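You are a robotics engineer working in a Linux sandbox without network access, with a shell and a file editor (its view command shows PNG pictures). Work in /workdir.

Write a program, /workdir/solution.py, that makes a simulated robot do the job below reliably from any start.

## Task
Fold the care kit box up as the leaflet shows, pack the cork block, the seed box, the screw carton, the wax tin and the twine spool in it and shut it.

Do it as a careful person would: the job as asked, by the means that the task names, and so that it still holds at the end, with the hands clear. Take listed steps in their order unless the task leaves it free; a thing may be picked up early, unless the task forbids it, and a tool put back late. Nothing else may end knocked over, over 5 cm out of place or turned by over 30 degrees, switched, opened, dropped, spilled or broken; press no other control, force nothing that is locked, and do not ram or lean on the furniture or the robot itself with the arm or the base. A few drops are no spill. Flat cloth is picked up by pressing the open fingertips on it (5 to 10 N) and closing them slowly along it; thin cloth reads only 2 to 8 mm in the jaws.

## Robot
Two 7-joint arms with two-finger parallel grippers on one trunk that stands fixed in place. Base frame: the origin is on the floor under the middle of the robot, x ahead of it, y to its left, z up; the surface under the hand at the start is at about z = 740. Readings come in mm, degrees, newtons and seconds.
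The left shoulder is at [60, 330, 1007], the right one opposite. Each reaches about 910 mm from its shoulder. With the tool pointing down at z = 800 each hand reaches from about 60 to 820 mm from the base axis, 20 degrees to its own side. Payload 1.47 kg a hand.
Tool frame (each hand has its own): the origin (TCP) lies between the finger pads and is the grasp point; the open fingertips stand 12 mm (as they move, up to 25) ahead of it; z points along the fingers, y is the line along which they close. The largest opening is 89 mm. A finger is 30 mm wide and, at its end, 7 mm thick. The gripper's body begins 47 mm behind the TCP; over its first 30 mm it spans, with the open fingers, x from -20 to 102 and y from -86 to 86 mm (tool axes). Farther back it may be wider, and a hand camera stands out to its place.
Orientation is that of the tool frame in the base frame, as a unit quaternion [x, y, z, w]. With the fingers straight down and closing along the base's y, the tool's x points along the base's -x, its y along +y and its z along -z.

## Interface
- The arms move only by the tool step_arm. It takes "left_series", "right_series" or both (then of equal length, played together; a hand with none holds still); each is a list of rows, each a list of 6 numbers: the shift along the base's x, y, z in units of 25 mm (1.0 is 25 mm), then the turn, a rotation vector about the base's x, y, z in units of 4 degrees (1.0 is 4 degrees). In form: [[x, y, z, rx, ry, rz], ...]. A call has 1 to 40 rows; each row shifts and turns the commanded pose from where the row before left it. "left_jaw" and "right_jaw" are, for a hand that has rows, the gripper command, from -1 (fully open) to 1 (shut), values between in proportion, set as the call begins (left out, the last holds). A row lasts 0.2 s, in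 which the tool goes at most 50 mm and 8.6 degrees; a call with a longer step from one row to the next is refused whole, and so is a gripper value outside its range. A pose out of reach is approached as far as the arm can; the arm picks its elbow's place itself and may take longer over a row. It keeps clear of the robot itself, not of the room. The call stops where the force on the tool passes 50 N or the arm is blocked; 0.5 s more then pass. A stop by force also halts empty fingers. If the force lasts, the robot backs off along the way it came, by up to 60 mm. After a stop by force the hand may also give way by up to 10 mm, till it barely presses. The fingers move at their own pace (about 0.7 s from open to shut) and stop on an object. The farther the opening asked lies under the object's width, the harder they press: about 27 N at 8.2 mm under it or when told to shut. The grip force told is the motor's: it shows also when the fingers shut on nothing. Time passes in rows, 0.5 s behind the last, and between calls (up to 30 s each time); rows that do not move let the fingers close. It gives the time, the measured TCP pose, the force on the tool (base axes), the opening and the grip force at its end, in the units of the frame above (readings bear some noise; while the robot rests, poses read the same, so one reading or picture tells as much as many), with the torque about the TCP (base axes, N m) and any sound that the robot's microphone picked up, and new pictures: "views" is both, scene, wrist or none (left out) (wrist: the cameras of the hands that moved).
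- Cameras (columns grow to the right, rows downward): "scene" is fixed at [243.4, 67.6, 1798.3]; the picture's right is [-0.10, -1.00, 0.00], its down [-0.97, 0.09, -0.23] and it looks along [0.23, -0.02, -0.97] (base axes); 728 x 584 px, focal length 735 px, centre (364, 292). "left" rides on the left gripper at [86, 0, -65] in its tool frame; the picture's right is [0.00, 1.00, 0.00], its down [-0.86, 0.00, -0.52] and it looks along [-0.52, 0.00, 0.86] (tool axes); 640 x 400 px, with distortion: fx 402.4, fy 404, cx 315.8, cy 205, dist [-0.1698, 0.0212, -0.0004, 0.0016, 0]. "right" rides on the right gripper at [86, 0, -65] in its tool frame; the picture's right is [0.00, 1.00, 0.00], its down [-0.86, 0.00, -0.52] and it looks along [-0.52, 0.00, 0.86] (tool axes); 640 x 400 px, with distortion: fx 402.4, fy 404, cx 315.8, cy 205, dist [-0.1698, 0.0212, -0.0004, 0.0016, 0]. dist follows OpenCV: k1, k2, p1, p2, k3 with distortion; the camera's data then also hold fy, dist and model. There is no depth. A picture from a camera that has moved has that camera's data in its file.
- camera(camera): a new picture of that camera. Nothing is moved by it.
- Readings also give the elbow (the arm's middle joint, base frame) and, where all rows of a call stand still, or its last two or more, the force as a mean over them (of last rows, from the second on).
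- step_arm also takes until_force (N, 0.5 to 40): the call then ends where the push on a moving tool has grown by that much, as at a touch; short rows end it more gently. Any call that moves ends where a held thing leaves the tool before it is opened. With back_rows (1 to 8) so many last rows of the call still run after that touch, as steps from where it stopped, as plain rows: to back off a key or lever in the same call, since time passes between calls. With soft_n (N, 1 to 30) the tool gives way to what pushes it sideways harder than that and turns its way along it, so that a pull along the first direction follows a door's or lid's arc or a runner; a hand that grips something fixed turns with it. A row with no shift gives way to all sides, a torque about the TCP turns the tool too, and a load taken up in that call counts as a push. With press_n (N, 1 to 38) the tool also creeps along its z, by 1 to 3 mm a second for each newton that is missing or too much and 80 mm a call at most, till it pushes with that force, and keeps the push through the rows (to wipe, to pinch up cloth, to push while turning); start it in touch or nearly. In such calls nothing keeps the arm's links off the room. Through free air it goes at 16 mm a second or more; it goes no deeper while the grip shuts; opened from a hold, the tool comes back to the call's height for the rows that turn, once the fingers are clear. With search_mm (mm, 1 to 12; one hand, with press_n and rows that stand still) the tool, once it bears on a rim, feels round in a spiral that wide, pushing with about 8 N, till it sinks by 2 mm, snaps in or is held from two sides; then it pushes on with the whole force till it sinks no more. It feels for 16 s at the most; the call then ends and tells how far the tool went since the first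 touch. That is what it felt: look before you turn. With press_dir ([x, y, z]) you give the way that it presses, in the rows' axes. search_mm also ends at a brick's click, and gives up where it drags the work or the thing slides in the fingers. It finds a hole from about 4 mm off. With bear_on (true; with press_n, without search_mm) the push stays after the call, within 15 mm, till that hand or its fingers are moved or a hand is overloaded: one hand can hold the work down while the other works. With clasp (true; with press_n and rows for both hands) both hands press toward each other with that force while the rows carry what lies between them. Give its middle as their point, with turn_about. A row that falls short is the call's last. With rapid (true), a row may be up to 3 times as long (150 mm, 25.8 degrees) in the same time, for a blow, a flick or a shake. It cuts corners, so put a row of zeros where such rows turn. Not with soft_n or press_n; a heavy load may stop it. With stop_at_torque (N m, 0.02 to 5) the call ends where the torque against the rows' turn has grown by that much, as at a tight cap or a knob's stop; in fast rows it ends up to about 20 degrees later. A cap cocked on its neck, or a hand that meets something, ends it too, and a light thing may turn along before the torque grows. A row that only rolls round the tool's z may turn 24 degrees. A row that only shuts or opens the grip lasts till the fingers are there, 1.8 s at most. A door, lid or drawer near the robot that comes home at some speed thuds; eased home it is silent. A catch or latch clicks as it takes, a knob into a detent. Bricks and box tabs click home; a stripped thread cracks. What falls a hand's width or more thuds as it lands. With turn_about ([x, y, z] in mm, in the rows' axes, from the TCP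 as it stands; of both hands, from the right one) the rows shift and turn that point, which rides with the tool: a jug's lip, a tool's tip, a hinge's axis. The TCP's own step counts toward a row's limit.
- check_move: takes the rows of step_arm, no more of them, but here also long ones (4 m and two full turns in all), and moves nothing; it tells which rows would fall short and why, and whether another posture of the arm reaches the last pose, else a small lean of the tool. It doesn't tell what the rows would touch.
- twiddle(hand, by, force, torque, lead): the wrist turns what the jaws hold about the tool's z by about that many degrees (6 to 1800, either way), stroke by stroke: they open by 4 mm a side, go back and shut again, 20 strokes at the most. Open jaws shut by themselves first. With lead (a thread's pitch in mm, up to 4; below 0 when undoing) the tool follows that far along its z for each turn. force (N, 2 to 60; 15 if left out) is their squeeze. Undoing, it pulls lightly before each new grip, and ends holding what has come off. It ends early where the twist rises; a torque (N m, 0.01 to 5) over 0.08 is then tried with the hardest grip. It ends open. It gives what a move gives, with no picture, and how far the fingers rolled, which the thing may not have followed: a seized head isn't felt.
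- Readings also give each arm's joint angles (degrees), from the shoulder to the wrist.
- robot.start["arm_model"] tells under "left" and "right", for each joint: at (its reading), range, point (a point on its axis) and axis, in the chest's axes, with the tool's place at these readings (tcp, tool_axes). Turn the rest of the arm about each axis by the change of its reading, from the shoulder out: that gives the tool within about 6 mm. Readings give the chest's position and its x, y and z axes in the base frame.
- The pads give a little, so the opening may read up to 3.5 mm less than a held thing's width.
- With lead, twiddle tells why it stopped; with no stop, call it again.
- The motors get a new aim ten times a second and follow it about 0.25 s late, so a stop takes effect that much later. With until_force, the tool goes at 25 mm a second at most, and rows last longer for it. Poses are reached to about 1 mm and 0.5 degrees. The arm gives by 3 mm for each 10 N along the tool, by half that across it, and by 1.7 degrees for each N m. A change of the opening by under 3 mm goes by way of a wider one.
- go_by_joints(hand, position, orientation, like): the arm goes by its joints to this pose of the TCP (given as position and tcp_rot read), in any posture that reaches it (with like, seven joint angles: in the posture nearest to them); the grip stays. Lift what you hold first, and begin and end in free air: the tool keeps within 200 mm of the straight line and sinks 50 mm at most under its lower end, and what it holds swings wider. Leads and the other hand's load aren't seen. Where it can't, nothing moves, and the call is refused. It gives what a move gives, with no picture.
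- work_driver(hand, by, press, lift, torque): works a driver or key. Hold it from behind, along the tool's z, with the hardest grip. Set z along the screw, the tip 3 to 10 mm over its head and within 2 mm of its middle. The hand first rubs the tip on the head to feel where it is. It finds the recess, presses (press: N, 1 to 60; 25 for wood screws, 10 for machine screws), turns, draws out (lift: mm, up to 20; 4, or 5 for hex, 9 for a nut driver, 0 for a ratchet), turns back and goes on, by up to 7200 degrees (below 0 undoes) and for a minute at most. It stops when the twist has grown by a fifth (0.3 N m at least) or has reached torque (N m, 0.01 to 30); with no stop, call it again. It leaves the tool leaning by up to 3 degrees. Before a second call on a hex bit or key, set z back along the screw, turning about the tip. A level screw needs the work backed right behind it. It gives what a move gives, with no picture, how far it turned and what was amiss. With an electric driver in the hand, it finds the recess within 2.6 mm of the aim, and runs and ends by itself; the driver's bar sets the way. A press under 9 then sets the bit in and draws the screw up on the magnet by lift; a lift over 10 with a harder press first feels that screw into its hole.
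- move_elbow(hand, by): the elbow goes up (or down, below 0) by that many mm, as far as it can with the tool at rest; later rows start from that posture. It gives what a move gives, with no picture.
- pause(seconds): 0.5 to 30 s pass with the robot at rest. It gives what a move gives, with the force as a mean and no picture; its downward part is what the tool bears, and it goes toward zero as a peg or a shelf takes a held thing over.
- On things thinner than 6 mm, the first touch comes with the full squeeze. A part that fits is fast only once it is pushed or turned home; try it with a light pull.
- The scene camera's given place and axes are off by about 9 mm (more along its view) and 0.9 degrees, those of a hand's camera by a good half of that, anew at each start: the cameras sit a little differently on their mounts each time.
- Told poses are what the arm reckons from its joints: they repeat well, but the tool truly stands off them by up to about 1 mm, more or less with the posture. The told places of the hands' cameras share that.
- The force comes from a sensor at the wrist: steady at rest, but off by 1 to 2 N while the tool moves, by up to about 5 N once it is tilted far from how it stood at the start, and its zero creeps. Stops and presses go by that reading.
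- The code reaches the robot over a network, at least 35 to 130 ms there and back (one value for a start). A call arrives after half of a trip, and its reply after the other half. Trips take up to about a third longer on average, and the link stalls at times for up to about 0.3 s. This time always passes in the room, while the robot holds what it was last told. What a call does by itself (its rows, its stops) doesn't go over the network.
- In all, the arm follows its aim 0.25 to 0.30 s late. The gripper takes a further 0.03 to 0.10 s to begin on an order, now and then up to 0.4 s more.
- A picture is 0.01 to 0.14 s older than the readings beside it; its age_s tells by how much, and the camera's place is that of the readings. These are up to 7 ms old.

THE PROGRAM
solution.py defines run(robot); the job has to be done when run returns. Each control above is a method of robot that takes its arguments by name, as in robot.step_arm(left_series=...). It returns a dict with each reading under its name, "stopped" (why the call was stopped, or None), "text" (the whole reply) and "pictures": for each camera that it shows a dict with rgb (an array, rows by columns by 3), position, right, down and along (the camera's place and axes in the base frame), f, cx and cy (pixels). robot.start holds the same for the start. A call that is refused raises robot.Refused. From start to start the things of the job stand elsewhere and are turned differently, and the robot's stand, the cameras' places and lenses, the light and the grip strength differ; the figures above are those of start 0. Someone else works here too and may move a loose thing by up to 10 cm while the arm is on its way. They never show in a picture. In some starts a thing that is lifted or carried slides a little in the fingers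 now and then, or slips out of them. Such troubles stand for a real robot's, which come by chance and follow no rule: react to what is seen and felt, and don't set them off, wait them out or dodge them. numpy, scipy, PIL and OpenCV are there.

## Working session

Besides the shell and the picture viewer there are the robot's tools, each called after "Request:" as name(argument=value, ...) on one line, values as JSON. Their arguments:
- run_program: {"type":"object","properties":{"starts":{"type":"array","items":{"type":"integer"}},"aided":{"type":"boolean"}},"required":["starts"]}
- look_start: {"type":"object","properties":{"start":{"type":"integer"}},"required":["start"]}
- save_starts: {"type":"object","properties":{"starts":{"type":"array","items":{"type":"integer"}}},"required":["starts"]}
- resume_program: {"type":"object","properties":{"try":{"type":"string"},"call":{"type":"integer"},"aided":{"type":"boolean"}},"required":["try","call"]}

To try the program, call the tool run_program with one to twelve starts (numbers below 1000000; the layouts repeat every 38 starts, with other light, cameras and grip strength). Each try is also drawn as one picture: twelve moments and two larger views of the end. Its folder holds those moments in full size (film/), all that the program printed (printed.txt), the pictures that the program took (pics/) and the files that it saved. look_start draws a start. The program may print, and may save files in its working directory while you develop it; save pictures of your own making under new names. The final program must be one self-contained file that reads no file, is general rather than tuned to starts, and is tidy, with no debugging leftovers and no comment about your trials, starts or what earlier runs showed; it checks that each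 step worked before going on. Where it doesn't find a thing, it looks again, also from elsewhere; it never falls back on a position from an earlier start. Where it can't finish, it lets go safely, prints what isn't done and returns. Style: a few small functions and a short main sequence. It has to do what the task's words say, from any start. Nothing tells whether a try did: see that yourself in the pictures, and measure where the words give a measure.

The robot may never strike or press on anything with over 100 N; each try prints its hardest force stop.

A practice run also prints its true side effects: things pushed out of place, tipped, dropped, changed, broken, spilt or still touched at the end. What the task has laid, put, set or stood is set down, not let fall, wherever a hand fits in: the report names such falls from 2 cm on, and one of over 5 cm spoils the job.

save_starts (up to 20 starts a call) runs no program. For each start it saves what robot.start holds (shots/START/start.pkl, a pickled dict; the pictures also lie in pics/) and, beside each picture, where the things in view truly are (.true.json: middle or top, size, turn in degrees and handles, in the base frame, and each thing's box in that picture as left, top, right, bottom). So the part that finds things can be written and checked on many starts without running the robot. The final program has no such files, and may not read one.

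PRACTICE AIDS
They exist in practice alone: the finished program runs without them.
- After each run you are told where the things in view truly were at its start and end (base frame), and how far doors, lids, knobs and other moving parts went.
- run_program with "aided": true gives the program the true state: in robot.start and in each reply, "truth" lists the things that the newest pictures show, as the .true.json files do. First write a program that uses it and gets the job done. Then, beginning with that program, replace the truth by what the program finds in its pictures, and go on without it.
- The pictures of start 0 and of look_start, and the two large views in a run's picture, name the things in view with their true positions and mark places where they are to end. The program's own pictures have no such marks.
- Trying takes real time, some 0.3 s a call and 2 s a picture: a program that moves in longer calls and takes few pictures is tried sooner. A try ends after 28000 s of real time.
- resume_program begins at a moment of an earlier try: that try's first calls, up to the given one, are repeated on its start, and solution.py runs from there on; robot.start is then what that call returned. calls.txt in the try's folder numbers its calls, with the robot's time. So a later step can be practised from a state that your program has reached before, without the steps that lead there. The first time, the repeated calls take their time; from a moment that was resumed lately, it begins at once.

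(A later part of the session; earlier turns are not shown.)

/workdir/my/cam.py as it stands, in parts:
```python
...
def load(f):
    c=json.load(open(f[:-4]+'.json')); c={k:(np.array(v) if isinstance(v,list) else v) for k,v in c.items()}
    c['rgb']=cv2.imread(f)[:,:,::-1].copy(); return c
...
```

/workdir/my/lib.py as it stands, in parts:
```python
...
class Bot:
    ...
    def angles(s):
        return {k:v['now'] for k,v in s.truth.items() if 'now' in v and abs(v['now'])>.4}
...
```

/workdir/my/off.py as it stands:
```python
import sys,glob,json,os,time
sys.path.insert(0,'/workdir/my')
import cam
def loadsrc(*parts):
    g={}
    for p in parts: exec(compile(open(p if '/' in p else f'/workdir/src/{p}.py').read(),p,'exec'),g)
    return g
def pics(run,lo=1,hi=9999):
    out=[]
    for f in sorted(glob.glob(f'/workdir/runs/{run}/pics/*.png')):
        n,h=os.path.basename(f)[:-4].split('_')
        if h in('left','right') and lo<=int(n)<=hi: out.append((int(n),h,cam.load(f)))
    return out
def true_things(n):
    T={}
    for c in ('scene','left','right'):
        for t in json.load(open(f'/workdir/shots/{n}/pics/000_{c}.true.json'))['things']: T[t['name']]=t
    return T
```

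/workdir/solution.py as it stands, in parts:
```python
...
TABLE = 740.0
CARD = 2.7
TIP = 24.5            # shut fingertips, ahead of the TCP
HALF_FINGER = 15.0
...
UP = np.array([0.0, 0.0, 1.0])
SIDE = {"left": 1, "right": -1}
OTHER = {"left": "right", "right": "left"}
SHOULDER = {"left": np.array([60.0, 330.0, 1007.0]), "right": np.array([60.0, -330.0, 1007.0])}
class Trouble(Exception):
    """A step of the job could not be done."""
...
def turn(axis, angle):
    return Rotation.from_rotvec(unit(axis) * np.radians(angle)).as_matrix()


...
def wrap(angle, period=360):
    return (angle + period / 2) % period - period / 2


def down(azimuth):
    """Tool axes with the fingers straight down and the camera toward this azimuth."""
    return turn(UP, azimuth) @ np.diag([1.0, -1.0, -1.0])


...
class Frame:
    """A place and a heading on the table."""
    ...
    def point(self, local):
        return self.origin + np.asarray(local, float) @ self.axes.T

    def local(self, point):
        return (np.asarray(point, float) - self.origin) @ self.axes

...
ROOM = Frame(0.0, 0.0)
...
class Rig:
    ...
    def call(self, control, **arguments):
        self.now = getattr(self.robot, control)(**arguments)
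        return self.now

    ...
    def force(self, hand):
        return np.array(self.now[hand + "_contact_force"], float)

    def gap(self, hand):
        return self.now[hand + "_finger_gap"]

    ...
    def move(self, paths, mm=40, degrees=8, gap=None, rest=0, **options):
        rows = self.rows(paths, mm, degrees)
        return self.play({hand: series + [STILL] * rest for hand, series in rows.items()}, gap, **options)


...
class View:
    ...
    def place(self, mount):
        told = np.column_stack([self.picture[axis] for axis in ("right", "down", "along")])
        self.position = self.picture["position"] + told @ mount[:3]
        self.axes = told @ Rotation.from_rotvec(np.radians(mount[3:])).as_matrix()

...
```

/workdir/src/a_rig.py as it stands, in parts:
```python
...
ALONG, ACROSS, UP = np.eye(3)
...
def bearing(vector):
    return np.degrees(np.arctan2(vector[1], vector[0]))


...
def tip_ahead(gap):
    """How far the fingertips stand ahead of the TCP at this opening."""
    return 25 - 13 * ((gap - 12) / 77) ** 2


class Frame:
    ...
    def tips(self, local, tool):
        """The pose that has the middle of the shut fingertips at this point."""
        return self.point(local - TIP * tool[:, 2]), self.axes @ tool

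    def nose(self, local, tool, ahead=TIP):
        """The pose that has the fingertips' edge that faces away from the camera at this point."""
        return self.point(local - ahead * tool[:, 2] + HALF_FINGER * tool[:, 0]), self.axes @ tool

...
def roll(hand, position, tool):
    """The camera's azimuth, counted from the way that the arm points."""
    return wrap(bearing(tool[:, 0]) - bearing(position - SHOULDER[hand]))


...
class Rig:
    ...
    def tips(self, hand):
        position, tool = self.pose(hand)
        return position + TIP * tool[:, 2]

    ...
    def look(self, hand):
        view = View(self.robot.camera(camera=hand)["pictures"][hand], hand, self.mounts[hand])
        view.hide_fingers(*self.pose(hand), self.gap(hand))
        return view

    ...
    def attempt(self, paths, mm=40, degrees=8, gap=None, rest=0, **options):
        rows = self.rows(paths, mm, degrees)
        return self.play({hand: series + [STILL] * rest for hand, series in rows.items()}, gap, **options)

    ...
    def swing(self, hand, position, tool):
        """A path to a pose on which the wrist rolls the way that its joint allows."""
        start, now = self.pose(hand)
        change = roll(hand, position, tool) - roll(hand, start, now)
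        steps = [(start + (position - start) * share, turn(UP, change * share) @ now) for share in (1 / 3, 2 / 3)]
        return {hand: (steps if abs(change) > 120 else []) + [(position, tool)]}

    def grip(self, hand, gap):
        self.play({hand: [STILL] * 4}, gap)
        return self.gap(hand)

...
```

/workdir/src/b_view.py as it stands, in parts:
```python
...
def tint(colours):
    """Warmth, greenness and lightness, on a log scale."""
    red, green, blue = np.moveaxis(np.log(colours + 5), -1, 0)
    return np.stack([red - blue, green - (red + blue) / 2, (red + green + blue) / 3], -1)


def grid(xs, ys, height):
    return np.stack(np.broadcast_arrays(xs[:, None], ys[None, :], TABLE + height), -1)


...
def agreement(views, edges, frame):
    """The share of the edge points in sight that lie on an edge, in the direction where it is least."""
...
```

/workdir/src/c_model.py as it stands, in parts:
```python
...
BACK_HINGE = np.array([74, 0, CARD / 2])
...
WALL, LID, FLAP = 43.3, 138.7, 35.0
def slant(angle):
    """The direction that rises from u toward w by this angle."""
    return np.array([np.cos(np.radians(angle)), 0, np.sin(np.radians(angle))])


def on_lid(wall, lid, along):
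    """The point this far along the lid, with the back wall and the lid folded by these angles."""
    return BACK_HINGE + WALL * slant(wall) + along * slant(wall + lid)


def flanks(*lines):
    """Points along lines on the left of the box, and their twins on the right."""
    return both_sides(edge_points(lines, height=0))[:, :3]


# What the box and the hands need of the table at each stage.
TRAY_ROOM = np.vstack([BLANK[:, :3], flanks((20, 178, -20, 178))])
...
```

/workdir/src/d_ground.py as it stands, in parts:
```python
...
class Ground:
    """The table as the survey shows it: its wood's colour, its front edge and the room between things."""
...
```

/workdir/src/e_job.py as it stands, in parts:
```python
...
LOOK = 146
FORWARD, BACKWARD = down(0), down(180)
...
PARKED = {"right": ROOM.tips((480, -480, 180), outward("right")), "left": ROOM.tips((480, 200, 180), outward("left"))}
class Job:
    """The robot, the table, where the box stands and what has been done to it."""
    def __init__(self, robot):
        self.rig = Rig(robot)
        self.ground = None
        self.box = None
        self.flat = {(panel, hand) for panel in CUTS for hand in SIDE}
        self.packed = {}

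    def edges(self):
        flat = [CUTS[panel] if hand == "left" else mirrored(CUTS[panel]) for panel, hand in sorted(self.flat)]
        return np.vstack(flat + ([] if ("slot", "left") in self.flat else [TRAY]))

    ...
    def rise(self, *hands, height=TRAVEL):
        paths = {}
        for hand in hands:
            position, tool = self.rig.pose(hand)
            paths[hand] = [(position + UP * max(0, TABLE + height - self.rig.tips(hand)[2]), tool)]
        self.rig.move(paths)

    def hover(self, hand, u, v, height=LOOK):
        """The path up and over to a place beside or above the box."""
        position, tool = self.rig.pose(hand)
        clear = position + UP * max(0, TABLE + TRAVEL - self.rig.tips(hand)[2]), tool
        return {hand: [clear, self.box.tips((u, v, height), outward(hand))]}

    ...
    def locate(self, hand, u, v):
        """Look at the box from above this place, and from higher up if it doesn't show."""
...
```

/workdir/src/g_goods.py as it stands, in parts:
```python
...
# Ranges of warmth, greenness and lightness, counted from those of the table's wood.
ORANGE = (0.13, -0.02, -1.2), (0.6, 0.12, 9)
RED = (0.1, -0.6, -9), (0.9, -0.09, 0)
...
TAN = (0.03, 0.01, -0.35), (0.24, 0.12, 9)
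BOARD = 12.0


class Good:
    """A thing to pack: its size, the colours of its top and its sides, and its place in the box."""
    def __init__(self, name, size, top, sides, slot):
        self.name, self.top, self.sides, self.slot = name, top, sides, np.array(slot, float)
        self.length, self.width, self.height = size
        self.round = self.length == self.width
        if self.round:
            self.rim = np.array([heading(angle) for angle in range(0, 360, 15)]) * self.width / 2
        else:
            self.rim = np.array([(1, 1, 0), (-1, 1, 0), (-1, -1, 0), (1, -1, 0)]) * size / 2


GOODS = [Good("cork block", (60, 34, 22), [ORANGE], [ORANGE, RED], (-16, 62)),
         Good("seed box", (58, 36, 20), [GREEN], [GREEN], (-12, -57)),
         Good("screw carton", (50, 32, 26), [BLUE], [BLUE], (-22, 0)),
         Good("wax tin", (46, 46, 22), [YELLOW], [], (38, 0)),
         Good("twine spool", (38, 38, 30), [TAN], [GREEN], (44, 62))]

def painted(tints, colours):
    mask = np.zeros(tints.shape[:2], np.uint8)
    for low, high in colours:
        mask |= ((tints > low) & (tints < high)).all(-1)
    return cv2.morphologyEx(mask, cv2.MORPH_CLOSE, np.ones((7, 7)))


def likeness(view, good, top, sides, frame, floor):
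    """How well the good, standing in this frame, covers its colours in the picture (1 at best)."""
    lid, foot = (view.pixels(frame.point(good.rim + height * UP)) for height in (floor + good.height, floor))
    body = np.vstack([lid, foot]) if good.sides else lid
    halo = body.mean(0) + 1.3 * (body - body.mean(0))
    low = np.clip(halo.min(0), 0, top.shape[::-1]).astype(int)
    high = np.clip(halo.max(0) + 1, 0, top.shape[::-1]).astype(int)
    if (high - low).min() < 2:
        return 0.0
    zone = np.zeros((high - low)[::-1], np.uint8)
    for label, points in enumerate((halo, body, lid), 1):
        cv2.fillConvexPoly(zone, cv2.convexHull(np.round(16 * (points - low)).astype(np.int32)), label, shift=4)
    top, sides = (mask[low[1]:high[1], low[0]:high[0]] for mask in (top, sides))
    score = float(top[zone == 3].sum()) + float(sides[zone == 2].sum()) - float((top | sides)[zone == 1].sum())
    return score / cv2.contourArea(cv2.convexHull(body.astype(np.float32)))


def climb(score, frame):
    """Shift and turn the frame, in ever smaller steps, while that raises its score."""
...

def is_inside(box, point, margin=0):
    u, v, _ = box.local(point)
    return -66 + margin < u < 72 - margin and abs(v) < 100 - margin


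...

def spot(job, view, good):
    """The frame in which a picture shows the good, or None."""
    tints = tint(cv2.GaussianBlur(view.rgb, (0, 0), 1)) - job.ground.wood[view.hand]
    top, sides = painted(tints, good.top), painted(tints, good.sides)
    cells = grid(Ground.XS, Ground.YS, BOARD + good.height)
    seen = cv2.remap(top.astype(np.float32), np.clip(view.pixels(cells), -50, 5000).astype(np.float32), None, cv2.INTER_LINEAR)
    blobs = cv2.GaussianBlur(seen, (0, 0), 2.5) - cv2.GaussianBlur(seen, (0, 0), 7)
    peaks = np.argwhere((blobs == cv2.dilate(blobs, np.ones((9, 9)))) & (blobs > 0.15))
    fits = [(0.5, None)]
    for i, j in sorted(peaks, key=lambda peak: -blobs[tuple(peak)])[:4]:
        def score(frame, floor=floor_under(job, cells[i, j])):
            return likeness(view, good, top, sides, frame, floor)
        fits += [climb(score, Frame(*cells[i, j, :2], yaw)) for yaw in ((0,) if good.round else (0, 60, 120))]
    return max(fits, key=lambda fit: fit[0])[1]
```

View /workdir/start0/pics/000_scene.png

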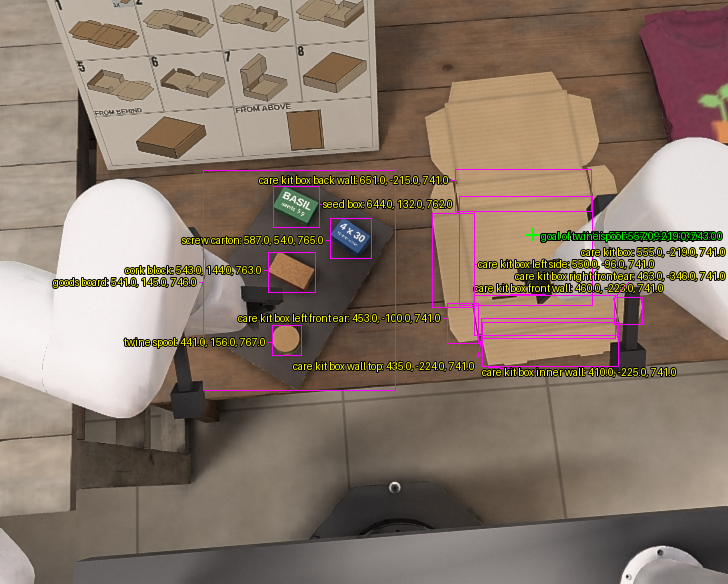

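```bash
cd /workdir && python3 - <<'E'
import re
p='src/g_goods.py';s=open(p).read()
s=s[:s.index("def is_inside(")]
s=s.replace('''ORANGE = (0.13, -0.02, -1.2), (0.6, 0.12, 9)''','''ORANGE = (0.13, -0.02, -0.05), (0.6, 0.12, 9)
BROWN = (0.2, -0.09, -9), (0.9, 0.12, 9)''')
s=s.replace('''[ORANGE], [ORANGE, RED], (-16, 62))''','''[ORANGE], [BROWN, RED], (-22, 57))''').replace('(-12, -57)','(-22, -56)').replace('(-22, 0)','(-24, 1)').replace('(38, 0)','(38, -12)').replace('(44, 62)','(40, 55)')
s=s.replace('''        self.round = self.length == self.width
''','''        self.round = self.length == self.width
        self.frame, self.floor = None, BOARD
''')
s=s.replace('''    body = np.vstack([lid, foot]) if good.sides else lid
''','''    if not good.sides:
        lid = foot = view.pixels(frame.point(LABEL * good.rim + (floor + good.height) * UP))
    body = np.vstack([lid, foot])
''').replace("BOARD = 12.0\n","BOARD = 12.0\nLABEL = 0.87          # of the tin's width\n")
s+='''def spot(job, view, good):
    """Find the good in a picture and note where it stands; tell whether it shows."""
    tints = tint(cv2.GaussianBlur(view.rgb, (0, 0), 1)) - job.ground.wood[view.hand]
    top, sides = painted(tints, good.top), painted(tints, good.sides)
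    cells = grid(Ground.XS, Ground.YS, BOARD + good.height)
    pixels = np.clip(view.pixels(cells), -50, 5000).astype(np.float32)
    seen = cv2.remap(top.astype(np.float32), pixels, None, cv2.INTER_LINEAR)
    blobs = cv2.GaussianBlur(seen, (0, 0), 2.5) - cv2.GaussianBlur(seen, (0, 0), 7)
    peaks = np.argwhere((blobs == cv2.dilate(blobs, np.ones((9, 9)))) & (blobs > 0.15))
    fits = []
    for i, j in sorted(peaks, key=lambda peak: -blobs[tuple(peak)])[:4]:
        for floor in (BOARD, CARD / 2):
            def score(frame):
                return likeness(view, good, top, sides, frame, floor) + 0.004 * floor
            fits += [(*climb(score, Frame(*cells[i, j, :2], yaw)), floor) for yaw in ((0,) if good.round else (0, 60, 120))]
    quality, frame, floor = max(fits, key=lambda fit: fit[0], default=(0, None, None))
    if quality > 0.55:
        good.frame, good.floor = frame, floor
    return quality > 0.55
'''
open(p,'w').write(s)
p='src/c_model.py';s=open(p).read()
s=s.replace('''def on_lid(wall, lid, along):
    """The point this far along the lid, with the back wall and the lid folded by these angles."""
    return BACK_HINGE + WALL * slant(wall) + along * slant(wall + lid)
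''','''def on_lid(angle, along):
    """The point this far along the lid's outer face, the lid folded by this angle on an upright back wall."""
    return BACK_HINGE + WALL * slant(90.5) + along * slant(90.5 + angle) + CARD / 2 * slant(0.5 + angle)
''')
open(p,'w').write(s)
p='src/e_job.py';s=open(p).read()
s=s.replace("        self.packed = {}\n","        self.goods = [Good(*data) for data in GOODS]\n")
open(p,'w').write(s)
p='src/g_goods.py';s=open(p).read()
s=s.replace('Good("','("')
open(p,'w').write(s)
E
cat > src/h_pack.py <<'E'


# ---------------------------------------------------------------- packing

CARRY = 58
OVERLOOK = [(430, 150, 230, 180), (450, -80, 230, 180), (520, 100, 230, -90), (520, 100, 230, 90)]


def look_for(job, good):
    """Look over the board and then elsewhere until the good shows, noting the others on the way."""
    job.rise("left", height=LOOK)
    for *place, azimuth in OVERLOOK:
        job.rig.move(job.rig.swing("left", *ROOM.tips(place, down(azimuth))), gap=89)
        view = job.rig.look("left")
        if good in [other for other in job.goods if (other is good or not other.frame) and spot(job, view, other)]:
            return
    raise Trouble("the %s is not to be seen" % good.name)


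def grasp_axes(job, good):
    """Tool axes that grip the good's width, with fingers and camera clear of what stands around."""
    centre = good.frame.origin
    arm = bearing(centre - SHOULDER["left"])
    others = [other.frame.point(share * other.rim + (1 - share) * np.roll(other.rim, 1, 0))
              for other in job.goods if other.frame and other is not good for share in (0.25, 0.5, 0.75, 1)]
    around = np.vstack(others + [job.box.point(WALLS)])

    def option(azimuth):
        rolled = np.clip(wrap(azimuth - arm), -168, 168)
        tool = down(arm + rolled)
        x, y, _ = np.abs((around - centre) @ tool).T
        crowding = np.minimum(HALF_FINGER + 5 - x, good.width / 2 + 28 - y).max()
        camera = centre + 115 * tool[:, 0]
        u, v, _ = job.box.local(camera)
        cost = 5 * max(0, crowding) + 2 * max(0, camera[0] - 660) + 5 * max(0, min(u - 50, 150 - abs(v)))
        return cost + abs(wrap(azimuth - arm - rolled)) + abs(rolled + 125) / 20, tool

    azimuths = range(0, 360, 10) if good.round else (good.frame.yaw, good.frame.yaw + 180)
    return min(map(option, azimuths), key=lambda pair: pair[0])[1]


def above(good, tool, height):
    return ROOM.tips((good.frame.x, good.frame.y, height), tool)


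def holds(job, good):
    return -5 < job.rig.gap("left") - good.width < 4


def pick(job, good):
    """Look at the good from close above and, if it is still there, grip and lift it."""
    rig, expected, tool = job.rig, good.frame, grasp_axes(job, good)
    rig.move(rig.swing("left", *above(good, tool, LOOK)), gap=89)
    rig.move({"left": [above(good, tool, 100)]})
    if not spot(job, rig.look("left"), good):
        good.frame = None
        return False
    tool, aimed = grasp_axes(job, good), tool
    if np.linalg.norm(good.frame.origin - expected.origin) > 25 or tool[:, 0] @ aimed[:, 0] < 0.8:
        return False
    rig.move({"left": [above(good, tool, CARRY)]}, gap=good.width + 18)
    rig.attempt({"left": [above(good, tool, good.floor + 2)]}, mm=5, until_force=6)
    if rig.tips("left")[2] < TABLE + good.floor + good.height - 8:
        rig.grip("left", 0)
    if not holds(job, good):
        rig.grip("left", good.width + 18)
    rig.attempt({"left": [above(good, tool, CARRY)]}, mm=15)
    return holds(job, good)


def put(job, good):
    """Carry the good low over the box's wall and set it down in its place."""
    rig, (u, v) = job.rig, good.slot
    beside = job.box.tips((-20, 190, CARRY), BACKWARD)
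    for path in (lambda: {"left": [(beside[0], rig.pose("left")[1])]}, lambda: rig.swing("left", *beside),
                 lambda: {"left": [job.box.tips((u, v, CARRY), BACKWARD)]}):
        if rig.attempt(path(), mm=25) or not holds(job, good):
            return False
    rig.attempt({"left": [job.box.tips((u, v, 1), BACKWARD)]}, mm=4, until_force=5)
    if not holds(job, good) or rig.tips("left")[2] > TABLE + 20:
        return False
    rig.grip("left", good.width + 7)
    job.rise("left")
    good.frame, good.floor = Frame(*job.box.point((u, v, 0))[:2], job.box.yaw), CARD
    return True


def pack(job, good):
    for _ in range(8):
        if not good.frame:
            look_for(job, good)
        job.rise("left", height=LOOK)
        if pick(job, good):
            if put(job, good):
                return
            let_go(job)
            good.frame = None
    raise Trouble("the %s doesn't stay in the hand" % good.name)


def pack_goods(job):
    job.rig.move({"right": [PARKED["right"]]})
    for good in job.goods:
        pack(job, good)
E
cat > src/i_shut.py <<'E'


# ---------------------------------------------------------------- shutting the lid

def lid_finger(job, angle, along=57, lean=0):
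    """The right hand's pose with its fingertips on the lid, folded by this angle."""
    return job.box.nose(on_lid(angle, along), turn(ACROSS, lean) @ FORWARD)


def front_fingers(job, point, lean):
    """The left hand's pose with its open fingers' edge at this point by the front wall."""
    return job.box.nose(point, turn(ACROSS, -lean) @ BACKWARD, ahead=tip_ahead(89))


def brace_front_wall(job):
    """Stand the open left fingers before the front wall, so that the box can't slide."""
    job.rig.move(job.rig.swing("left", *front_fingers(job, (-112, 60, 184), 20)), gap=89)
    job.rig.move({"left": [front_fingers(job, (u, 0, w), 20) for u, w in ((-97, 94), (-82, 29), (-75.8, 29))]})


def swing_lid_over(job):
    """Push the lid from behind: first the back wall comes upright, then the lid comes over."""
    def poses(*points):
        return [job.box.nose((u, 0, w), FORWARD) for u, w in points]

    job.rig.move({"right": [job.box.tips((150, -170, 210), FORWARD)] + poses((250, 190), (228, 140), (225, 85))}, gap=0)
    job.rig.move({"right": poses((195, 95), (150, 122), (110, 130), (70, 125))
                  + [lid_finger(job, 25, 70), lid_finger(job, 45), lid_finger(job, 58, lean=4),
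                     lid_finger(job, 70, lean=8)]}, mm=10)


def tuck_flap(job):
    """Bend the flap's tip in behind the front wall while the lid comes down."""
    def flap_tip(angle):
        return front_fingers(job, on_lid(70, LID) + FLAP * slant(160.5 + angle) - (1.5, 0, 5.3), 8)

    rig = job.rig
    rig.move({"left": [front_fingers(job, (-92, 0, 35), 20), front_fingers(job, (-90, 0, 62), 8), flap_tip(64)]}, mm=10)
    rig.move({"left": [flap_tip(angle) for angle in (75, 88, 102)]}, mm=4, rest=1)
    rig.move({"right": [lid_finger(job, 76, lean=8)], "left": [front_fingers(job, (-63, 0, 48.5), 8)]}, mm=2)
    rig.move({"right": [lid_finger(job, 83, lean=6)]}, mm=3)
    if rig.force("right")[2] > 12:
        raise Trouble("the flap doesn't go in")
    rig.move({"left": [front_fingers(job, (-95, 0, 55), 20)]}, mm=8)


def press_lid_home(job):
    rig = job.rig
    rig.move({"right": [lid_finger(job, 89)]}, mm=3)
    rig.attempt({"right": [lid_finger(job, 96)]}, mm=1, until_force=7)
    rig.call("pause", seconds=8)
    rig.move({"right": [lid_finger(job, 85)]}, mm=3)
    job.rise("left", "right", height=LOOK)


def shut_lid(job):
    job.locate("left", 0, 190)
    brace_front_wall(job)
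    swing_lid_over(job)
    tuck_flap(job)
    press_lid_home(job)
    job.rig.move(job.hover("left", 0, 190) | job.hover("right", 0, -190))
    job.locate("right", 0, -190)
    job.locate("left", 0, 190)


# ---------------------------------------------------------------- the whole job

def let_go(job):
    """Set down what the left hand carries, open both hands a little and lift them clear."""
    rig = job.rig
    for hand in SIDE:
        position, tool = rig.pose(hand)
        if rig.now[hand + "_grip_force"] > 5 and rig.gap(hand) > 1.2:
            if rig.gap(hand) > 16:
                rig.attempt({hand: [(position + UP * (TABLE - rig.tips(hand)[2]), tool)]}, mm=4, until_force=5)
            rig.grip(hand, rig.gap(hand) + 12)
        rig.attempt({hand: [(rig.pose(hand)[0] + UP * max(0, TABLE + LOOK - rig.tips(hand)[2]), tool)]}, mm=20)


STEPS = [("finding the flat box", survey),
         ("sliding it into reach", place_blank),
         ("folding the sides", fold_sides),
         ("folding the ears", fold_ears),
         ("folding and locking the front wall", fold_front_wall),
         ("folding the lid's wings and flap", fold_lid_edges),
         ("raising the back wall", raise_back_wall),
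         ("packing the goods", pack_goods),
         ("shutting the lid", shut_lid)]


def run(robot):
    job = Job(robot)
    for k, (_, step) in enumerate(STEPS):
        try:
            step(job)
        except (Trouble, robot.Refused) as trouble:
            let_go(job)
            print("Stopped: %s. Not done: %s." % (trouble, "; ".join(name for name, _ in STEPS[k:])))
            return
    print("The box is folded, packed and shut.")
E
python3 - <<'E'
p='/workdir/src/c_model.py';s=open(p).read()
s=s.replace("# What the box and the hands need","WALLS = flanks((-70, 0, -70, 102), (-70, 102, 70, 102), (70, 102, 70, 60))\n\n# What the box and the hands need")
open(p,'w').write(s)
E
cat > my/hook.py <<'E'


# ======== dev hook (never in the final program)
import pickle as _pk, time as _tm, sys as _sys, traceback as _tb, json as _js
_LOG = open("log.txt", "a", buffering=1)
_D = dict(n=0, job=None, truth={}, t=0)
np.set_printoptions(precision=1, suppress=True, linewidth=200)
def _log(*a): print(*a, file=_LOG)
def _where():
    f = _sys._getframe(1); names = []
    while f:
        n = f.f_code.co_name
        if f.f_globals is globals() and n[0] not in "_<" and n not in ("call", "play", "attempt", "move", "go", "run"): names.append(n)
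        f = f.f_back
    return "<".join(names[:3])
def _true_box():
    t = _D["truth"].get("care kit box")
    return t and Frame(t["centre"][0], t["centre"][1], wrap(t["yaw"] + 90))
class _Proxy:
    def __init__(s, robot): s._r = robot; s.start = robot.start; s.Refused = robot.Refused; s._take(robot.start)
    def _take(s, r):
        t = r.get("truth")
        _D["t"] = r.get("t") or _D["t"]
        if t:
            now = {x["name"].replace("care kit box ", ""): x for x in (t["things"] if isinstance(t, dict) else t)}
            _D["truth"].update(now); _D["fresh"] = now
    def __getattr__(s, name):
        def _f(**kw):
            _D["n"] += 1
            try: r = getattr(s._r, name)(**kw)
            except Exception as e:
                _log(_D["n"], _where(), "REFUSED", e); raise
            s._take(r); job = _D["job"]; B = job.box if job and job.box else ROOM
            if name == "camera":
                fr = _D.get("fresh", {}); T = _true_box()
                _log(_D["n"], _where(), "PIC", kw["camera"], T and "box %.1f %.1f %.1f" % (T.x, T.y, T.yaw),
                     " ".join("%s=%.0f" % ("".join(w[0] for w in k.split()), v["now"]) for k, v in fr.items() if "now" in v and abs(v["now"]) > .6))
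                _js.dump(dict(n=_D["n"], where=_where(), hand=kw["camera"], truth=_D["truth"], fresh=list(fr), box=[B.x, B.y, B.yaw],
                              pose=[job.rig.now[kw["camera"] + k] for k in ("_position", "_tcp_rot", "_finger_gap")] if kw["camera"] != "scene" else None,
                              other=[job.rig.now[OTHER[kw["camera"]] + k] for k in ("_position", "_tcp_rot", "_finger_gap")] if kw["camera"] != "scene" else None), _PICS)
                _PICS.write("\n"); _PICS.flush()
                return r
            out = []
            for h in SIDE:
                if h + "_series" in kw or kw.get("hand") == h or name == "pause":
                    R = Rotation.from_quat(r[h + "_tcp_rot"]).as_matrix()
                    out.append("%s %s F%s g%.1f" % (h[0].upper(), B.local(np.array(r[h + "_position"]) + TIP * R[:, 2]), np.array(r[h + "_contact_force"]) @ B.axes, r[h + "_finger_gap"]))
            notes = [l[:200] for l in r["text"].split("\n") if any(w in l for w in ("reach", "short", "heard", "stopp"))]
            _log(_D["n"], "t%.0f" % r["t"], _where(), *out, *(["!!"] + notes if notes else []))
            return r
        return _f
_PICS = open("pics.jsonl", "a")
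_recognise = Job.recognise
def _rec(self, view):
    old = self.box; ok = _recognise(self, view); T = _true_box()
    if T and "care kit box" in _D.get("fresh", {}):
        e = np.r_[T.local(self.box.origin)[:2], wrap(self.box.yaw - T.yaw)]
        _log("   recognise", ok, "err", e, "agree %.2f" % agreement([view], self.edges(), self.box), "was off", np.r_[T.local(old.origin)[:2], wrap(old.yaw - T.yaw)])
        if DEV.get("box") and (not ok or np.abs(e).max() > DEV["box"]):
            self.box = T; _log("   TRUTH USED"); return True
    else: _log("   recognise", ok, "%.1f %.1f %.1f" % (self.box.x, self.box.y, self.box.yaw), "agree %.2f" % agreement([view], self.edges(), self.box))
    return ok
Job.recognise = _rec
_spot = spot
def spot(job, view, good):
    ok = _spot(job, view, good); t = _D.get("fresh", {}).get(good.name)
    if t:
        e = ok and np.array([good.frame.x - t["centre"][0], good.frame.y - t["centre"][1], 0 if good.round else wrap(good.frame.yaw - t["yaw"], 180)])
        _log("   spot", good.name, ok, "err", e, "floor", good.floor, "true", t["centre"], t.get("tilt"))
        if DEV.get("goods") and (not ok or np.abs(e).max() > DEV["goods"]):
            good.frame = Frame(t["centre"][0], t["centre"][1], t.get("yaw") or 0); good.floor = max(0, t["centre"][2] - TABLE - good.height / 2); _log("   TRUTH USED"); return True
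    else: _log("   spot", good.name, ok, good.frame and good.frame.origin, good.floor)
    return ok
def _wrap(k, step):
    def _step(job):
        _D["job"] = job
        if DEV.get("resume"):
            if k < DEV["resume"][1]: return
            if k == DEV["resume"][1]:
                st = _pk.load(open("/workdir/runs/%s/state%d.pkl" % tuple(DEV["resume"]), "rb"))
                job.rig.mounts, job.rig.clicks, job.flat, job.box, _D["n"] = st["mounts"], st["clicks"], st["flat"], Frame(*st["box"]), st["n"]
                job.ground = Ground.__new__(Ground); job.ground.__dict__.update(st["ground"]); job.__dict__.update(st.get("extra", {}))
        if k > DEV.get("until", 99): return
        if job.box:
            _pk.dump(dict(mounts=job.rig.mounts, clicks=job.rig.clicks, flat=job.flat, box=(job.box.x, job.box.y, job.box.yaw), ground=job.ground.__dict__, n=_D["n"],
                          extra={a: b for a, b in job.__dict__.items() if a not in ("rig", "ground", "box", "flat", "goods")}), open("state%d.pkl" % k, "wb"))
        _log("==== step", k, STEPS[k][0], "after call", _D["n"], "t", _D["t"], _tm.strftime("%H:%M:%S"))
        try: step(job)
        except Trouble as e:
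            _log("TROUBLE", e, _tb.format_exc()[-600:]); raise
    return _step
STEPS = [(name, _wrap(k, step)) for k, (name, step) in enumerate(STEPS)]
_run = run
def run(robot):
    _run(_Proxy(robot))
E
cat > my/build.sh <<'E'
#!/bin/bash
# usage: build.sh "dict(...)" (dev) or build.sh (final)
cd /workdir; cat src/*.py > solution.py
if [ -n "$1" ]; then echo "DEV = $1" >> solution.py; cat my/hook.py >> solution.py; [ -n "$2" ] && cat $2 >> solution.py; fi
python3 -m pyflakes solution.py 2>/dev/null; python3 -c "exec(open('/workdir/solution.py').read().replace('open(\"log.txt\"','open(\"/tmp/log.txt\"').replace('open(\"pics.jsonl\"','open(\"/tmp/pics.jsonl\"'))"; wc -l solution.py
E
chmod +x my/build.sh; my/build.sh "dict(box=2.0,goods=5)"; python3 - <<'E'
import sys;sys.path.insert(0,'/workdir/my')
from off import *
T=true_things(0);print(T['cork block']);print(T['wax tin'] if 'wax tin' in T else T['twine spool'])
E
```

```text
1242 solution.py
{'name': 'cork block', 'centre': [543.0, 144.0, 763.0], 'size': [60.0, 34.0, 22.0], 'yaw': -122.0, 'tilt': 0, 'foot_top_z': [752.0, 774.0], 'box': [577, 166, 633, 220]}
{'name': 'wax tin', 'centre': [496.0, 235.0, 763.0], 'size': [46.0, 46.0, 22.0], 'yaw': -125.0, 'tilt': 0, 'foot_top_z': [752.0, 774.0], 'box': [657, 148, 663, 171]}
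```

Request:
run_program(starts=[4,7,12,16], aided=true)

```text
start 4: the program ran to its end; ended at 239 s after 123 calls; force stops 0; side effects: none; picture: runs/047_start4/film.png
truly, at the start (base frame, mm): care kit box middle [501.0, -241.0, 741.0], turned -85.0 degrees; cork block middle [542.0, 221.0, 763.0], turned -90.0 degrees; care kit box inside top [503.0, -241.0, 743.0], turned -85.0 degrees; seed box middle [634.0, 265.0, 762.0], turned -89.0 degrees; screw carton middle [628.0, 170.0, 765.0], turned -98.0 degrees; wax tin middle [454.0, 273.0, 763.0], turned -93.0 degrees; twine spool middle [450.0, 178.0, 767.0], turned -93.0 degrees; goods board middle [540.0, 222.0, 746.0], turned -93.0 degrees; care kit box left front ear middle [392.0, -128.0, 741.0], turned to -0.0 degrees (shut 90.0, open 0.0); care kit box front wall middle [406.0, -250.0, 741.0], turned to -0.0 degrees (shut 90.0, open 0.0); care kit box left side middle [490.0, -118.0, 741.0], turned to 0.0 degrees (shut 90.0, open 0.0); care kit box wall top middle [381.0, -252.0, 741.0], turned to -0.0 degrees (shut 90.0, open 0.0); care kit box inner wall middle [357.0, -254.0, 741.0], turned to -0.0 degrees (shut 90.0, open 0.0); care kit box left back ear middle [584.0, -109.0, 741.0], turned to 0.0 degrees (shut 90.0, open 0.0); care kit box back wall middle [597.0, -232.0, 741.0], turned to -0.0 degrees (shut 90.0, open 0.0); care kit box right front ear middle [415.0, -372.0, 741.0], turned to -0.0 degrees (shut 90.0, open 0.0)
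truly, at the end (base frame, mm): care kit box middle [462.0, -118.0, 741.0], turned -88.0 degrees; cork block middle [542.0, 221.0, 763.0], turned -90.0 degrees; care kit box inside top [464.0, -118.0, 743.0], turned -88.0 degrees; seed box middle [634.0, 265.0, 762.0], turned -89.0 degrees; screw carton middle [628.0, 170.0, 765.0], turned -98.0 degrees; wax tin middle [454.0, 273.0, 763.0], turned -93.0 degrees; twine spool middle [450.0, 178.0, 767.0], turned -93.0 degrees; care kit box left front ear middle [385.0, -41.0, 768.0], turned to 82.0 degrees (shut 90.0, open 0.0); care kit box right side middle [466.0, -223.0, 763.0], turned to 78.6 degrees (shut 90.0, open 0.0); care kit box left side middle [459.0, -12.0, 763.0], turned to 78.5 degrees (shut 90.0, open 0.0); care kit box front wall middle [367.0, -121.0, 746.0], turned to 12.4 degrees (shut 90.0, open 0.0); care kit box wall top middle [343.0, -122.0, 751.0], turned to -0.9 degrees (shut 90.0, open 0.0); care kit box right back ear middle [538.0, -197.0, 767.0], turned to 84.9 degrees (shut 90.0, open 0.0); care kit box right front ear middle [391.0, -199.0, 768.0], turned to 82.8 degrees (shut 90.0, open 0.0); care kit box inner wall middle [319.0, -122.0, 756.0], turned to 0.1 degrees (shut 90.0, open 0.0); care kit box left back ear middle [533.0, -33.0, 767.0], turned to 83.0 degrees (shut 90.0, open 0.0)
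truly, parts that move: care kit box left front ear turns from 90 (shut) to 0 (open) degrees: -0 at the start, -22 to 147.3 on the way, 82 at the end; care kit box front wall turns from 90 (shut) to 0 (open) degrees: -0 at the start, -0.3 to 88.3 on the way, 12.4 at the end; care kit box left side turns from 90 (shut) to 0 (open) degrees: 0 at the start, -0.4 to 143.9 on the way, 78.5 at the end; care kit box wall top turns from 90 (shut) to 0 (open) degrees: -0 at the start, -0.9 to 10.8 on the way, -0.9 at the end; care kit box inner wall turns from 90 (shut) to 0 (open) degrees: -0 at the start, -0 to 9.7 on the way, 0.1 at the end; care kit box left back ear turns from 90 (shut) to 0 (open) degrees: 0 at the start, -21.9 to 150 on the way, 83 at the end; care kit box back wall turns from 90 (shut) to 0 (open) degrees: -0 at the start, -0.3 to 0.4 on the way, -0 at the end; care kit box right front ear turns from 90 (shut) to 0 (open) degrees: -0 at the start, -21.7 to 149.4 on the way, 82.8 at the end
Stopped: the front wall is not in the left hand. Not done: folding the lid's wings and flap; raising the back wall; packing the goods; shutting the lid.

start 7: the program ran to its end; ended at 204 s after 98 calls; force stops 0; side effects: none; picture: runs/047_start7/film.png
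truly, at the start (base frame, mm): care kit box middle [592.0, -252.0, 741.0], turned -107.0 degrees; cork block middle [515.0, 141.0, 763.0], turned 167.0 degrees; care kit box inside top [594.0, -253.0, 743.0], turned -107.0 degrees; seed box middle [537.0, 42.0, 762.0], turned 168.0 degrees; screw carton middle [445.0, 69.0, 765.0], turned 159.0 degrees; wax tin middle [585.0, 215.0, 763.0], turned 164.0 degrees; twine spool middle [493.0, 241.0, 767.0], turned 164.0 degrees; care kit leaflet middle [793.0, 147.0, 873.0], turned -96.0 degrees; goods board middle [515.0, 143.0, 746.0], turned 164.0 degrees; care kit box inner wall middle [454.0, -210.0, 741.0], turned to 0.0 degrees (shut 90.0, open 0.0); care kit box wall top middle [477.0, -217.0, 741.0], turned to -0.0 degrees (shut 90.0, open 0.0); care kit box front wall middle [501.0, -224.0, 741.0], turned to -0.0 degrees (shut 90.0, open 0.0); care kit box left front ear middle [535.0, -106.0, 741.0], turned to -0.0 degrees (shut 90.0, open 0.0); care kit box left side middle [628.0, -134.0, 741.0], turned to 0.0 degrees (shut 90.0, open 0.0); care kit box right front ear middle [463.0, -341.0, 741.0], turned to -0.0 degrees (shut 90.0, open 0.0); care kit box left back ear middle [719.0, -162.0, 741.0], turned to 0.0 degrees (shut 90.0, open 0.0)
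truly, at the end (base frame, mm): care kit box middle [473.0, -190.0, 742.0], turned -89.0 degrees; cork block middle [515.0, 141.0, 763.0], turned 167.0 degrees; care kit box inside top [474.0, -190.0, 743.0], turned -89.0 degrees; seed box middle [537.0, 42.0, 762.0], turned 168.0 degrees; screw carton middle [445.0, 69.0, 765.0], turned 159.0 degrees; care kit box left back ear middle [545.0, -108.0, 767.0], turned to 83.9 degrees (shut 90.0, open 0.0); care kit box left side middle [471.0, -85.0, 763.0], turned to 80.2 degrees (shut 90.0, open 0.0); care kit box inner wall middle [352.0, -192.0, 779.0], turned to 1.5 degrees (shut 90.0, open 0.0); care kit box right front ear middle [400.0, -269.0, 767.0], turned to 84.2 degrees (shut 90.0, open 0.0); care kit box left front ear middle [397.0, -112.0, 767.0], turned to 82.3 degrees (shut 90.0, open 0.0); care kit box wall top middle [356.0, -192.0, 755.0], turned to 65.2 degrees (shut 90.0, open 0.0); care kit box front wall middle [378.0, -191.0, 747.0], turned to 13.7 degrees (shut 90.0, open 0.0); care kit box back wall middle [568.0, -189.0, 742.0], turned to -0.0 degrees (shut 90.0, open 0.0); care kit box right side middle [474.0, -295.0, 763.0], turned to 80.6 degrees (shut 90.0, open 0.0); care kit box right back ear middle [547.0, -270.0, 767.0], turned to 82.8 degrees (shut 90.0, open 0.0); care kit box left lid wing middle [660.0, -75.0, 742.0], turned to 0.1 degrees (shut 90.0, open 0.0)
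truly, parts that move: care kit box inner wall turns from 90 (shut) to 0 (open) degrees: 0 at the start, 0 to 9.8 on the way, 1.5 at the end; care kit box wall top turns from 90 (shut) to 0 (open) degrees: -0 at the start, -0 to 124.7 on the way, 65.2 at the end; care kit box front wall turns from 90 (shut) to 0 (open) degrees: -0 at the start, -0 to 34.3 on the way, 13.7 at the end; care kit box left front ear turns from 90 (shut) to 0 (open) degrees: -0 at the start, -23 to 148.4 on the way, 82.3 at the end; care kit box left side turns from 90 (shut) to 0 (open) degrees: 0 at the start, -0.1 to 144.3 on the way, 80.2 at the end; care kit box right front ear turns from 90 (shut) to 0 (open) degrees: -0 at the start, -21 to 151.3 on the way, 84.2 at the end; care kit box left back ear turns from 90 (shut) to 0 (open) degrees: 0 at the start, -23 to 151.1 on the way, 83.9 at the end; care kit box right side turns from 90 (shut) to 0 (open) degrees: 0 at the start, 0 to 143.6 on the way, 80.6 at the end
Stopped: stopped in row 2 (right hand): the held thing left the tool; the commanded pose is now the measured one. Not done: folding and locking the front wall; folding the lid's wings and flap; raising the back wall; packing the goods; shutting the lid.

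start 12: the program ran to its end; ended at 231 s after 123 calls; force stops 0; side effects: none; picture: runs/047_start12/film.png
truly, at the start (base frame, mm): care kit box middle [464.0, -236.0, 741.0], turned -106.0 degrees; cork block middle [522.0, 90.0, 763.0], turned -1.0 degrees; care kit box inside top [466.0, -236.0, 743.0], turned -106.0 degrees; seed box middle [480.0, 183.0, 762.0], turned 0.0 degrees; screw carton middle [576.0, 175.0, 765.0], turned -9.0 degrees; wax tin middle [469.0, 3.0, 763.0], turned -4.0 degrees; twine spool middle [564.0, -3.0, 767.0], turned -4.0 degrees; care kit box front wall middle [372.0, -209.0, 741.0], turned to -0.0 degrees (shut 90.0, open 0.0); goods board middle [522.0, 88.0, 746.0], turned -4.0 degrees; care kit box wall top middle [348.0, -202.0, 741.0], turned to -0.0 degrees (shut 90.0, open 0.0); care kit box inner wall middle [325.0, -196.0, 741.0], turned to -0.0 degrees (shut 90.0, open 0.0); care kit box right front ear middle [336.0, -327.0, 741.0], turned to -0.0 degrees (shut 90.0, open 0.0); care kit box left front ear middle [404.0, -91.0, 741.0], turned to -0.0 degrees (shut 90.0, open 0.0); care kit box right side middle [430.0, -354.0, 741.0], turned to 0.0 degrees (shut 90.0, open 0.0); care kit box left side middle [498.0, -118.0, 741.0], turned to 0.0 degrees (shut 90.0, open 0.0); care kit box back wall middle [556.0, -263.0, 741.0], turned to -0.0 degrees (shut 90.0, open 0.0)
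truly, at the end (base frame, mm): care kit box middle [465.0, -233.0, 741.0], turned -91.0 degrees; cork block middle [522.0, 90.0, 763.0], turned -1.0 degrees; care kit box inside top [466.0, -234.0, 743.0], turned -91.0 degrees; seed box middle [480.0, 183.0, 762.0], turned 0.0 degrees; screw carton middle [576.0, 175.0, 765.0], turned -9.0 degrees; wax tin middle [469.0, 3.0, 763.0], turned -4.0 degrees; twine spool middle [564.0, -3.0, 767.0], turned -4.0 degrees; care kit box left front ear middle [392.0, -152.0, 768.0], turned to 82.5 degrees (shut 90.0, open 0.0); care kit box right side middle [462.0, -339.0, 763.0], turned to 80.1 degrees (shut 90.0, open 0.0); care kit box left side middle [467.0, -128.0, 763.0], turned to 78.5 degrees (shut 90.0, open 0.0); care kit box front wall middle [369.0, -231.0, 746.0], turned to 12.6 degrees (shut 90.0, open 0.0); care kit box wall top middle [345.0, -231.0, 752.0], turned to -0.2 degrees (shut 90.0, open 0.0); care kit box right back ear middle [537.0, -317.0, 767.0], turned to 81.6 degrees (shut 90.0, open 0.0); care kit box right front ear middle [389.0, -310.0, 767.0], turned to 83.2 degrees (shut 90.0, open 0.0); care kit box inner wall middle [321.0, -230.0, 757.0], turned to 0.5 degrees (shut 90.0, open 0.0); care kit box left back ear middle [540.0, -153.0, 767.0], turned to 83.0 degrees (shut 90.0, open 0.0)
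truly, parts that move: care kit box front wall turns from 90 (shut) to 0 (open) degrees: -0 at the start, -0 to 89.9 on the way, 12.6 at the end; care kit box wall top turns from 90 (shut) to 0 (open) degrees: -0 at the start, -0.4 to 10.9 on the way, -0.2 at the end; care kit box inner wall turns from 90 (shut) to 0 (open) degrees: -0 at the start, -0 to 9.5 on the way, 0.5 at the end; care kit box right front ear turns from 90 (shut) to 0 (open) degrees: -0 at the start, -26.1 to 150.1 on the way, 83.2 at the end; care kit box left front ear turns from 90 (shut) to 0 (open) degrees: -0 at the start, -22.8 to 148.5 on the way, 82.5 at the end; care kit box right side turns from 90 (shut) to 0 (open) degrees: 0 at the start, 0 to 145.4 on the way, 80.1 at the end; care kit box left side turns from 90 (shut) to 0 (open) degrees: 0 at the start, 0 to 144.2 on the way, 78.5 at the end; care kit box back wall turns from 90 (shut) to 0 (open) degrees: -0 at the start, -0.1 to 0.3 on the way, 0 at the end
Stopped: the front wall is not in the left hand. Not done: folding the lid's wings and flap; raising the back wall; packing the goods; shutting the lid.

start 16: the program ran to its end; ended at 288 s after 148 calls; force stops 2, the hardest at 50 N; side effects: garden tee was pushed out of place; picture: runs/047_start16/film.png
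truly, at the start (base frame, mm): care kit box middle [529.0, -213.0, 742.0], turned -180.0 degrees; cork block middle [573.0, 140.0, 763.0], turned 165.0 degrees; care kit box inside top [529.0, -215.0, 743.0], turned -180.0 degrees; seed box middle [591.0, 40.0, 762.0], turned 166.0 degrees; screw carton middle [501.0, 71.0, 765.0], turned 157.0 degrees; wax tin middle [646.0, 211.0, 763.0], turned 162.0 degrees; twine spool middle [555.0, 240.0, 767.0], turned 162.0 degrees; care kit box right side middle [406.0, -214.0, 742.0], turned to 0.0 degrees (shut 90.0, open 0.0); care kit box right front ear middle [406.0, -116.0, 742.0], turned to -0.0 degrees (shut 90.0, open 0.0); goods board middle [574.0, 142.0, 746.0], turned 162.0 degrees; care kit box right back ear middle [407.0, -309.0, 741.0], turned to 0.0 degrees (shut 90.0, open 0.0); care kit box front wall middle [529.0, -117.0, 742.0], turned to -0.0 degrees (shut 90.0, open 0.0); care kit box wall top middle [529.0, -92.0, 742.0], turned to 0.0 degrees (shut 90.0, open 0.0); care kit box back wall middle [530.0, -309.0, 742.0], turned to 0.3 degrees (shut 90.0, open 0.0); care kit box inner wall middle [529.0, -68.0, 742.0], turned to 0.0 degrees (shut 90.0, open 0.0); care kit box right lid wing middle [417.0, -403.0, 743.0], turned to -0.0 degrees (shut 90.0, open 0.0)
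truly, at the end (base frame, mm): care kit box middle [462.0, -152.0, 741.0], turned -94.0 degrees; cork block middle [573.0, 145.0, 763.0], turned 165.0 degrees; care kit box inside top [464.0, -152.0, 743.0], turned -94.0 degrees; seed box middle [590.0, 45.0, 762.0], turned 166.0 degrees; screw carton middle [500.0, 76.0, 765.0], turned 157.0 degrees; wax tin middle [647.0, 216.0, 763.0], turned 162.0 degrees; twine spool middle [556.0, 245.0, 767.0], turned 162.0 degrees; care kit box left front ear middle [393.0, -68.0, 768.0], turned to 82.8 degrees (shut 90.0, open 0.0); care kit box right side middle [455.0, -257.0, 763.0], turned to 79.2 degrees (shut 90.0, open 0.0); care kit box left side middle [469.0, -46.0, 763.0], turned to 79.0 degrees (shut 90.0, open 0.0); care kit box front wall middle [367.0, -145.0, 746.0], turned to 12.2 degrees (shut 90.0, open 0.0); care kit box wall top middle [343.0, -144.0, 751.0], turned to -0.8 degrees (shut 90.0, open 0.0); care kit box right back ear middle [530.0, -238.0, 767.0], turned to 82.5 degrees (shut 90.0, open 0.0); care kit box right front ear middle [383.0, -225.0, 768.0], turned to 82.8 degrees (shut 90.0, open 0.0); care kit box inner wall middle [319.0, -142.0, 756.0], turned to 0.0 degrees (shut 90.0, open 0.0); care kit box left back ear middle [540.0, -75.0, 767.0], turned to 84.2 degrees (shut 90.0, open 0.0)
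truly, parts that move: care kit box right side turns from 90 (shut) to 0 (open) degrees: 0 at the start, 0 to 144.9 on the way, 79.2 at the end; care kit box right front ear turns from 90 (shut) to 0 (open) degrees: -0 at the start, -24.6 to 149.4 on the way, 82.8 at the end; care kit box right back ear turns from 90 (shut) to 0 (open) degrees: 0 at the start, -24.6 to 149 on the way, 82.5 at the end; care kit box front wall turns from 90 (shut) to 0 (open) degrees: -0 at the start, -0.2 to 87.3 on the way, 12.2 at the end; care kit box wall top turns from 90 (shut) to 0 (open) degrees: 0 at the start, -0.8 to 10.5 on the way, -0.8 at the end; care kit box back wall turns from 90 (shut) to 0 (open) degrees: 0.3 at the start, 0 to 0.9 on the way, 0.4 at the end; care kit box inner wall turns from 90 (shut) to 0 (open) degrees: 0 at the start, -0.2 to 9.1 on the way, 0 at the end; care kit box right lid wing turns from 90 (shut) to 0 (open) degrees: -0 at the start, -2.9 to 0.3 on the way, -1 at the end
Stopped: the front wall is not in the left hand. Not done: folding the lid's wings and flap; raising the back wall; packing the goods; shutting the lid.
```

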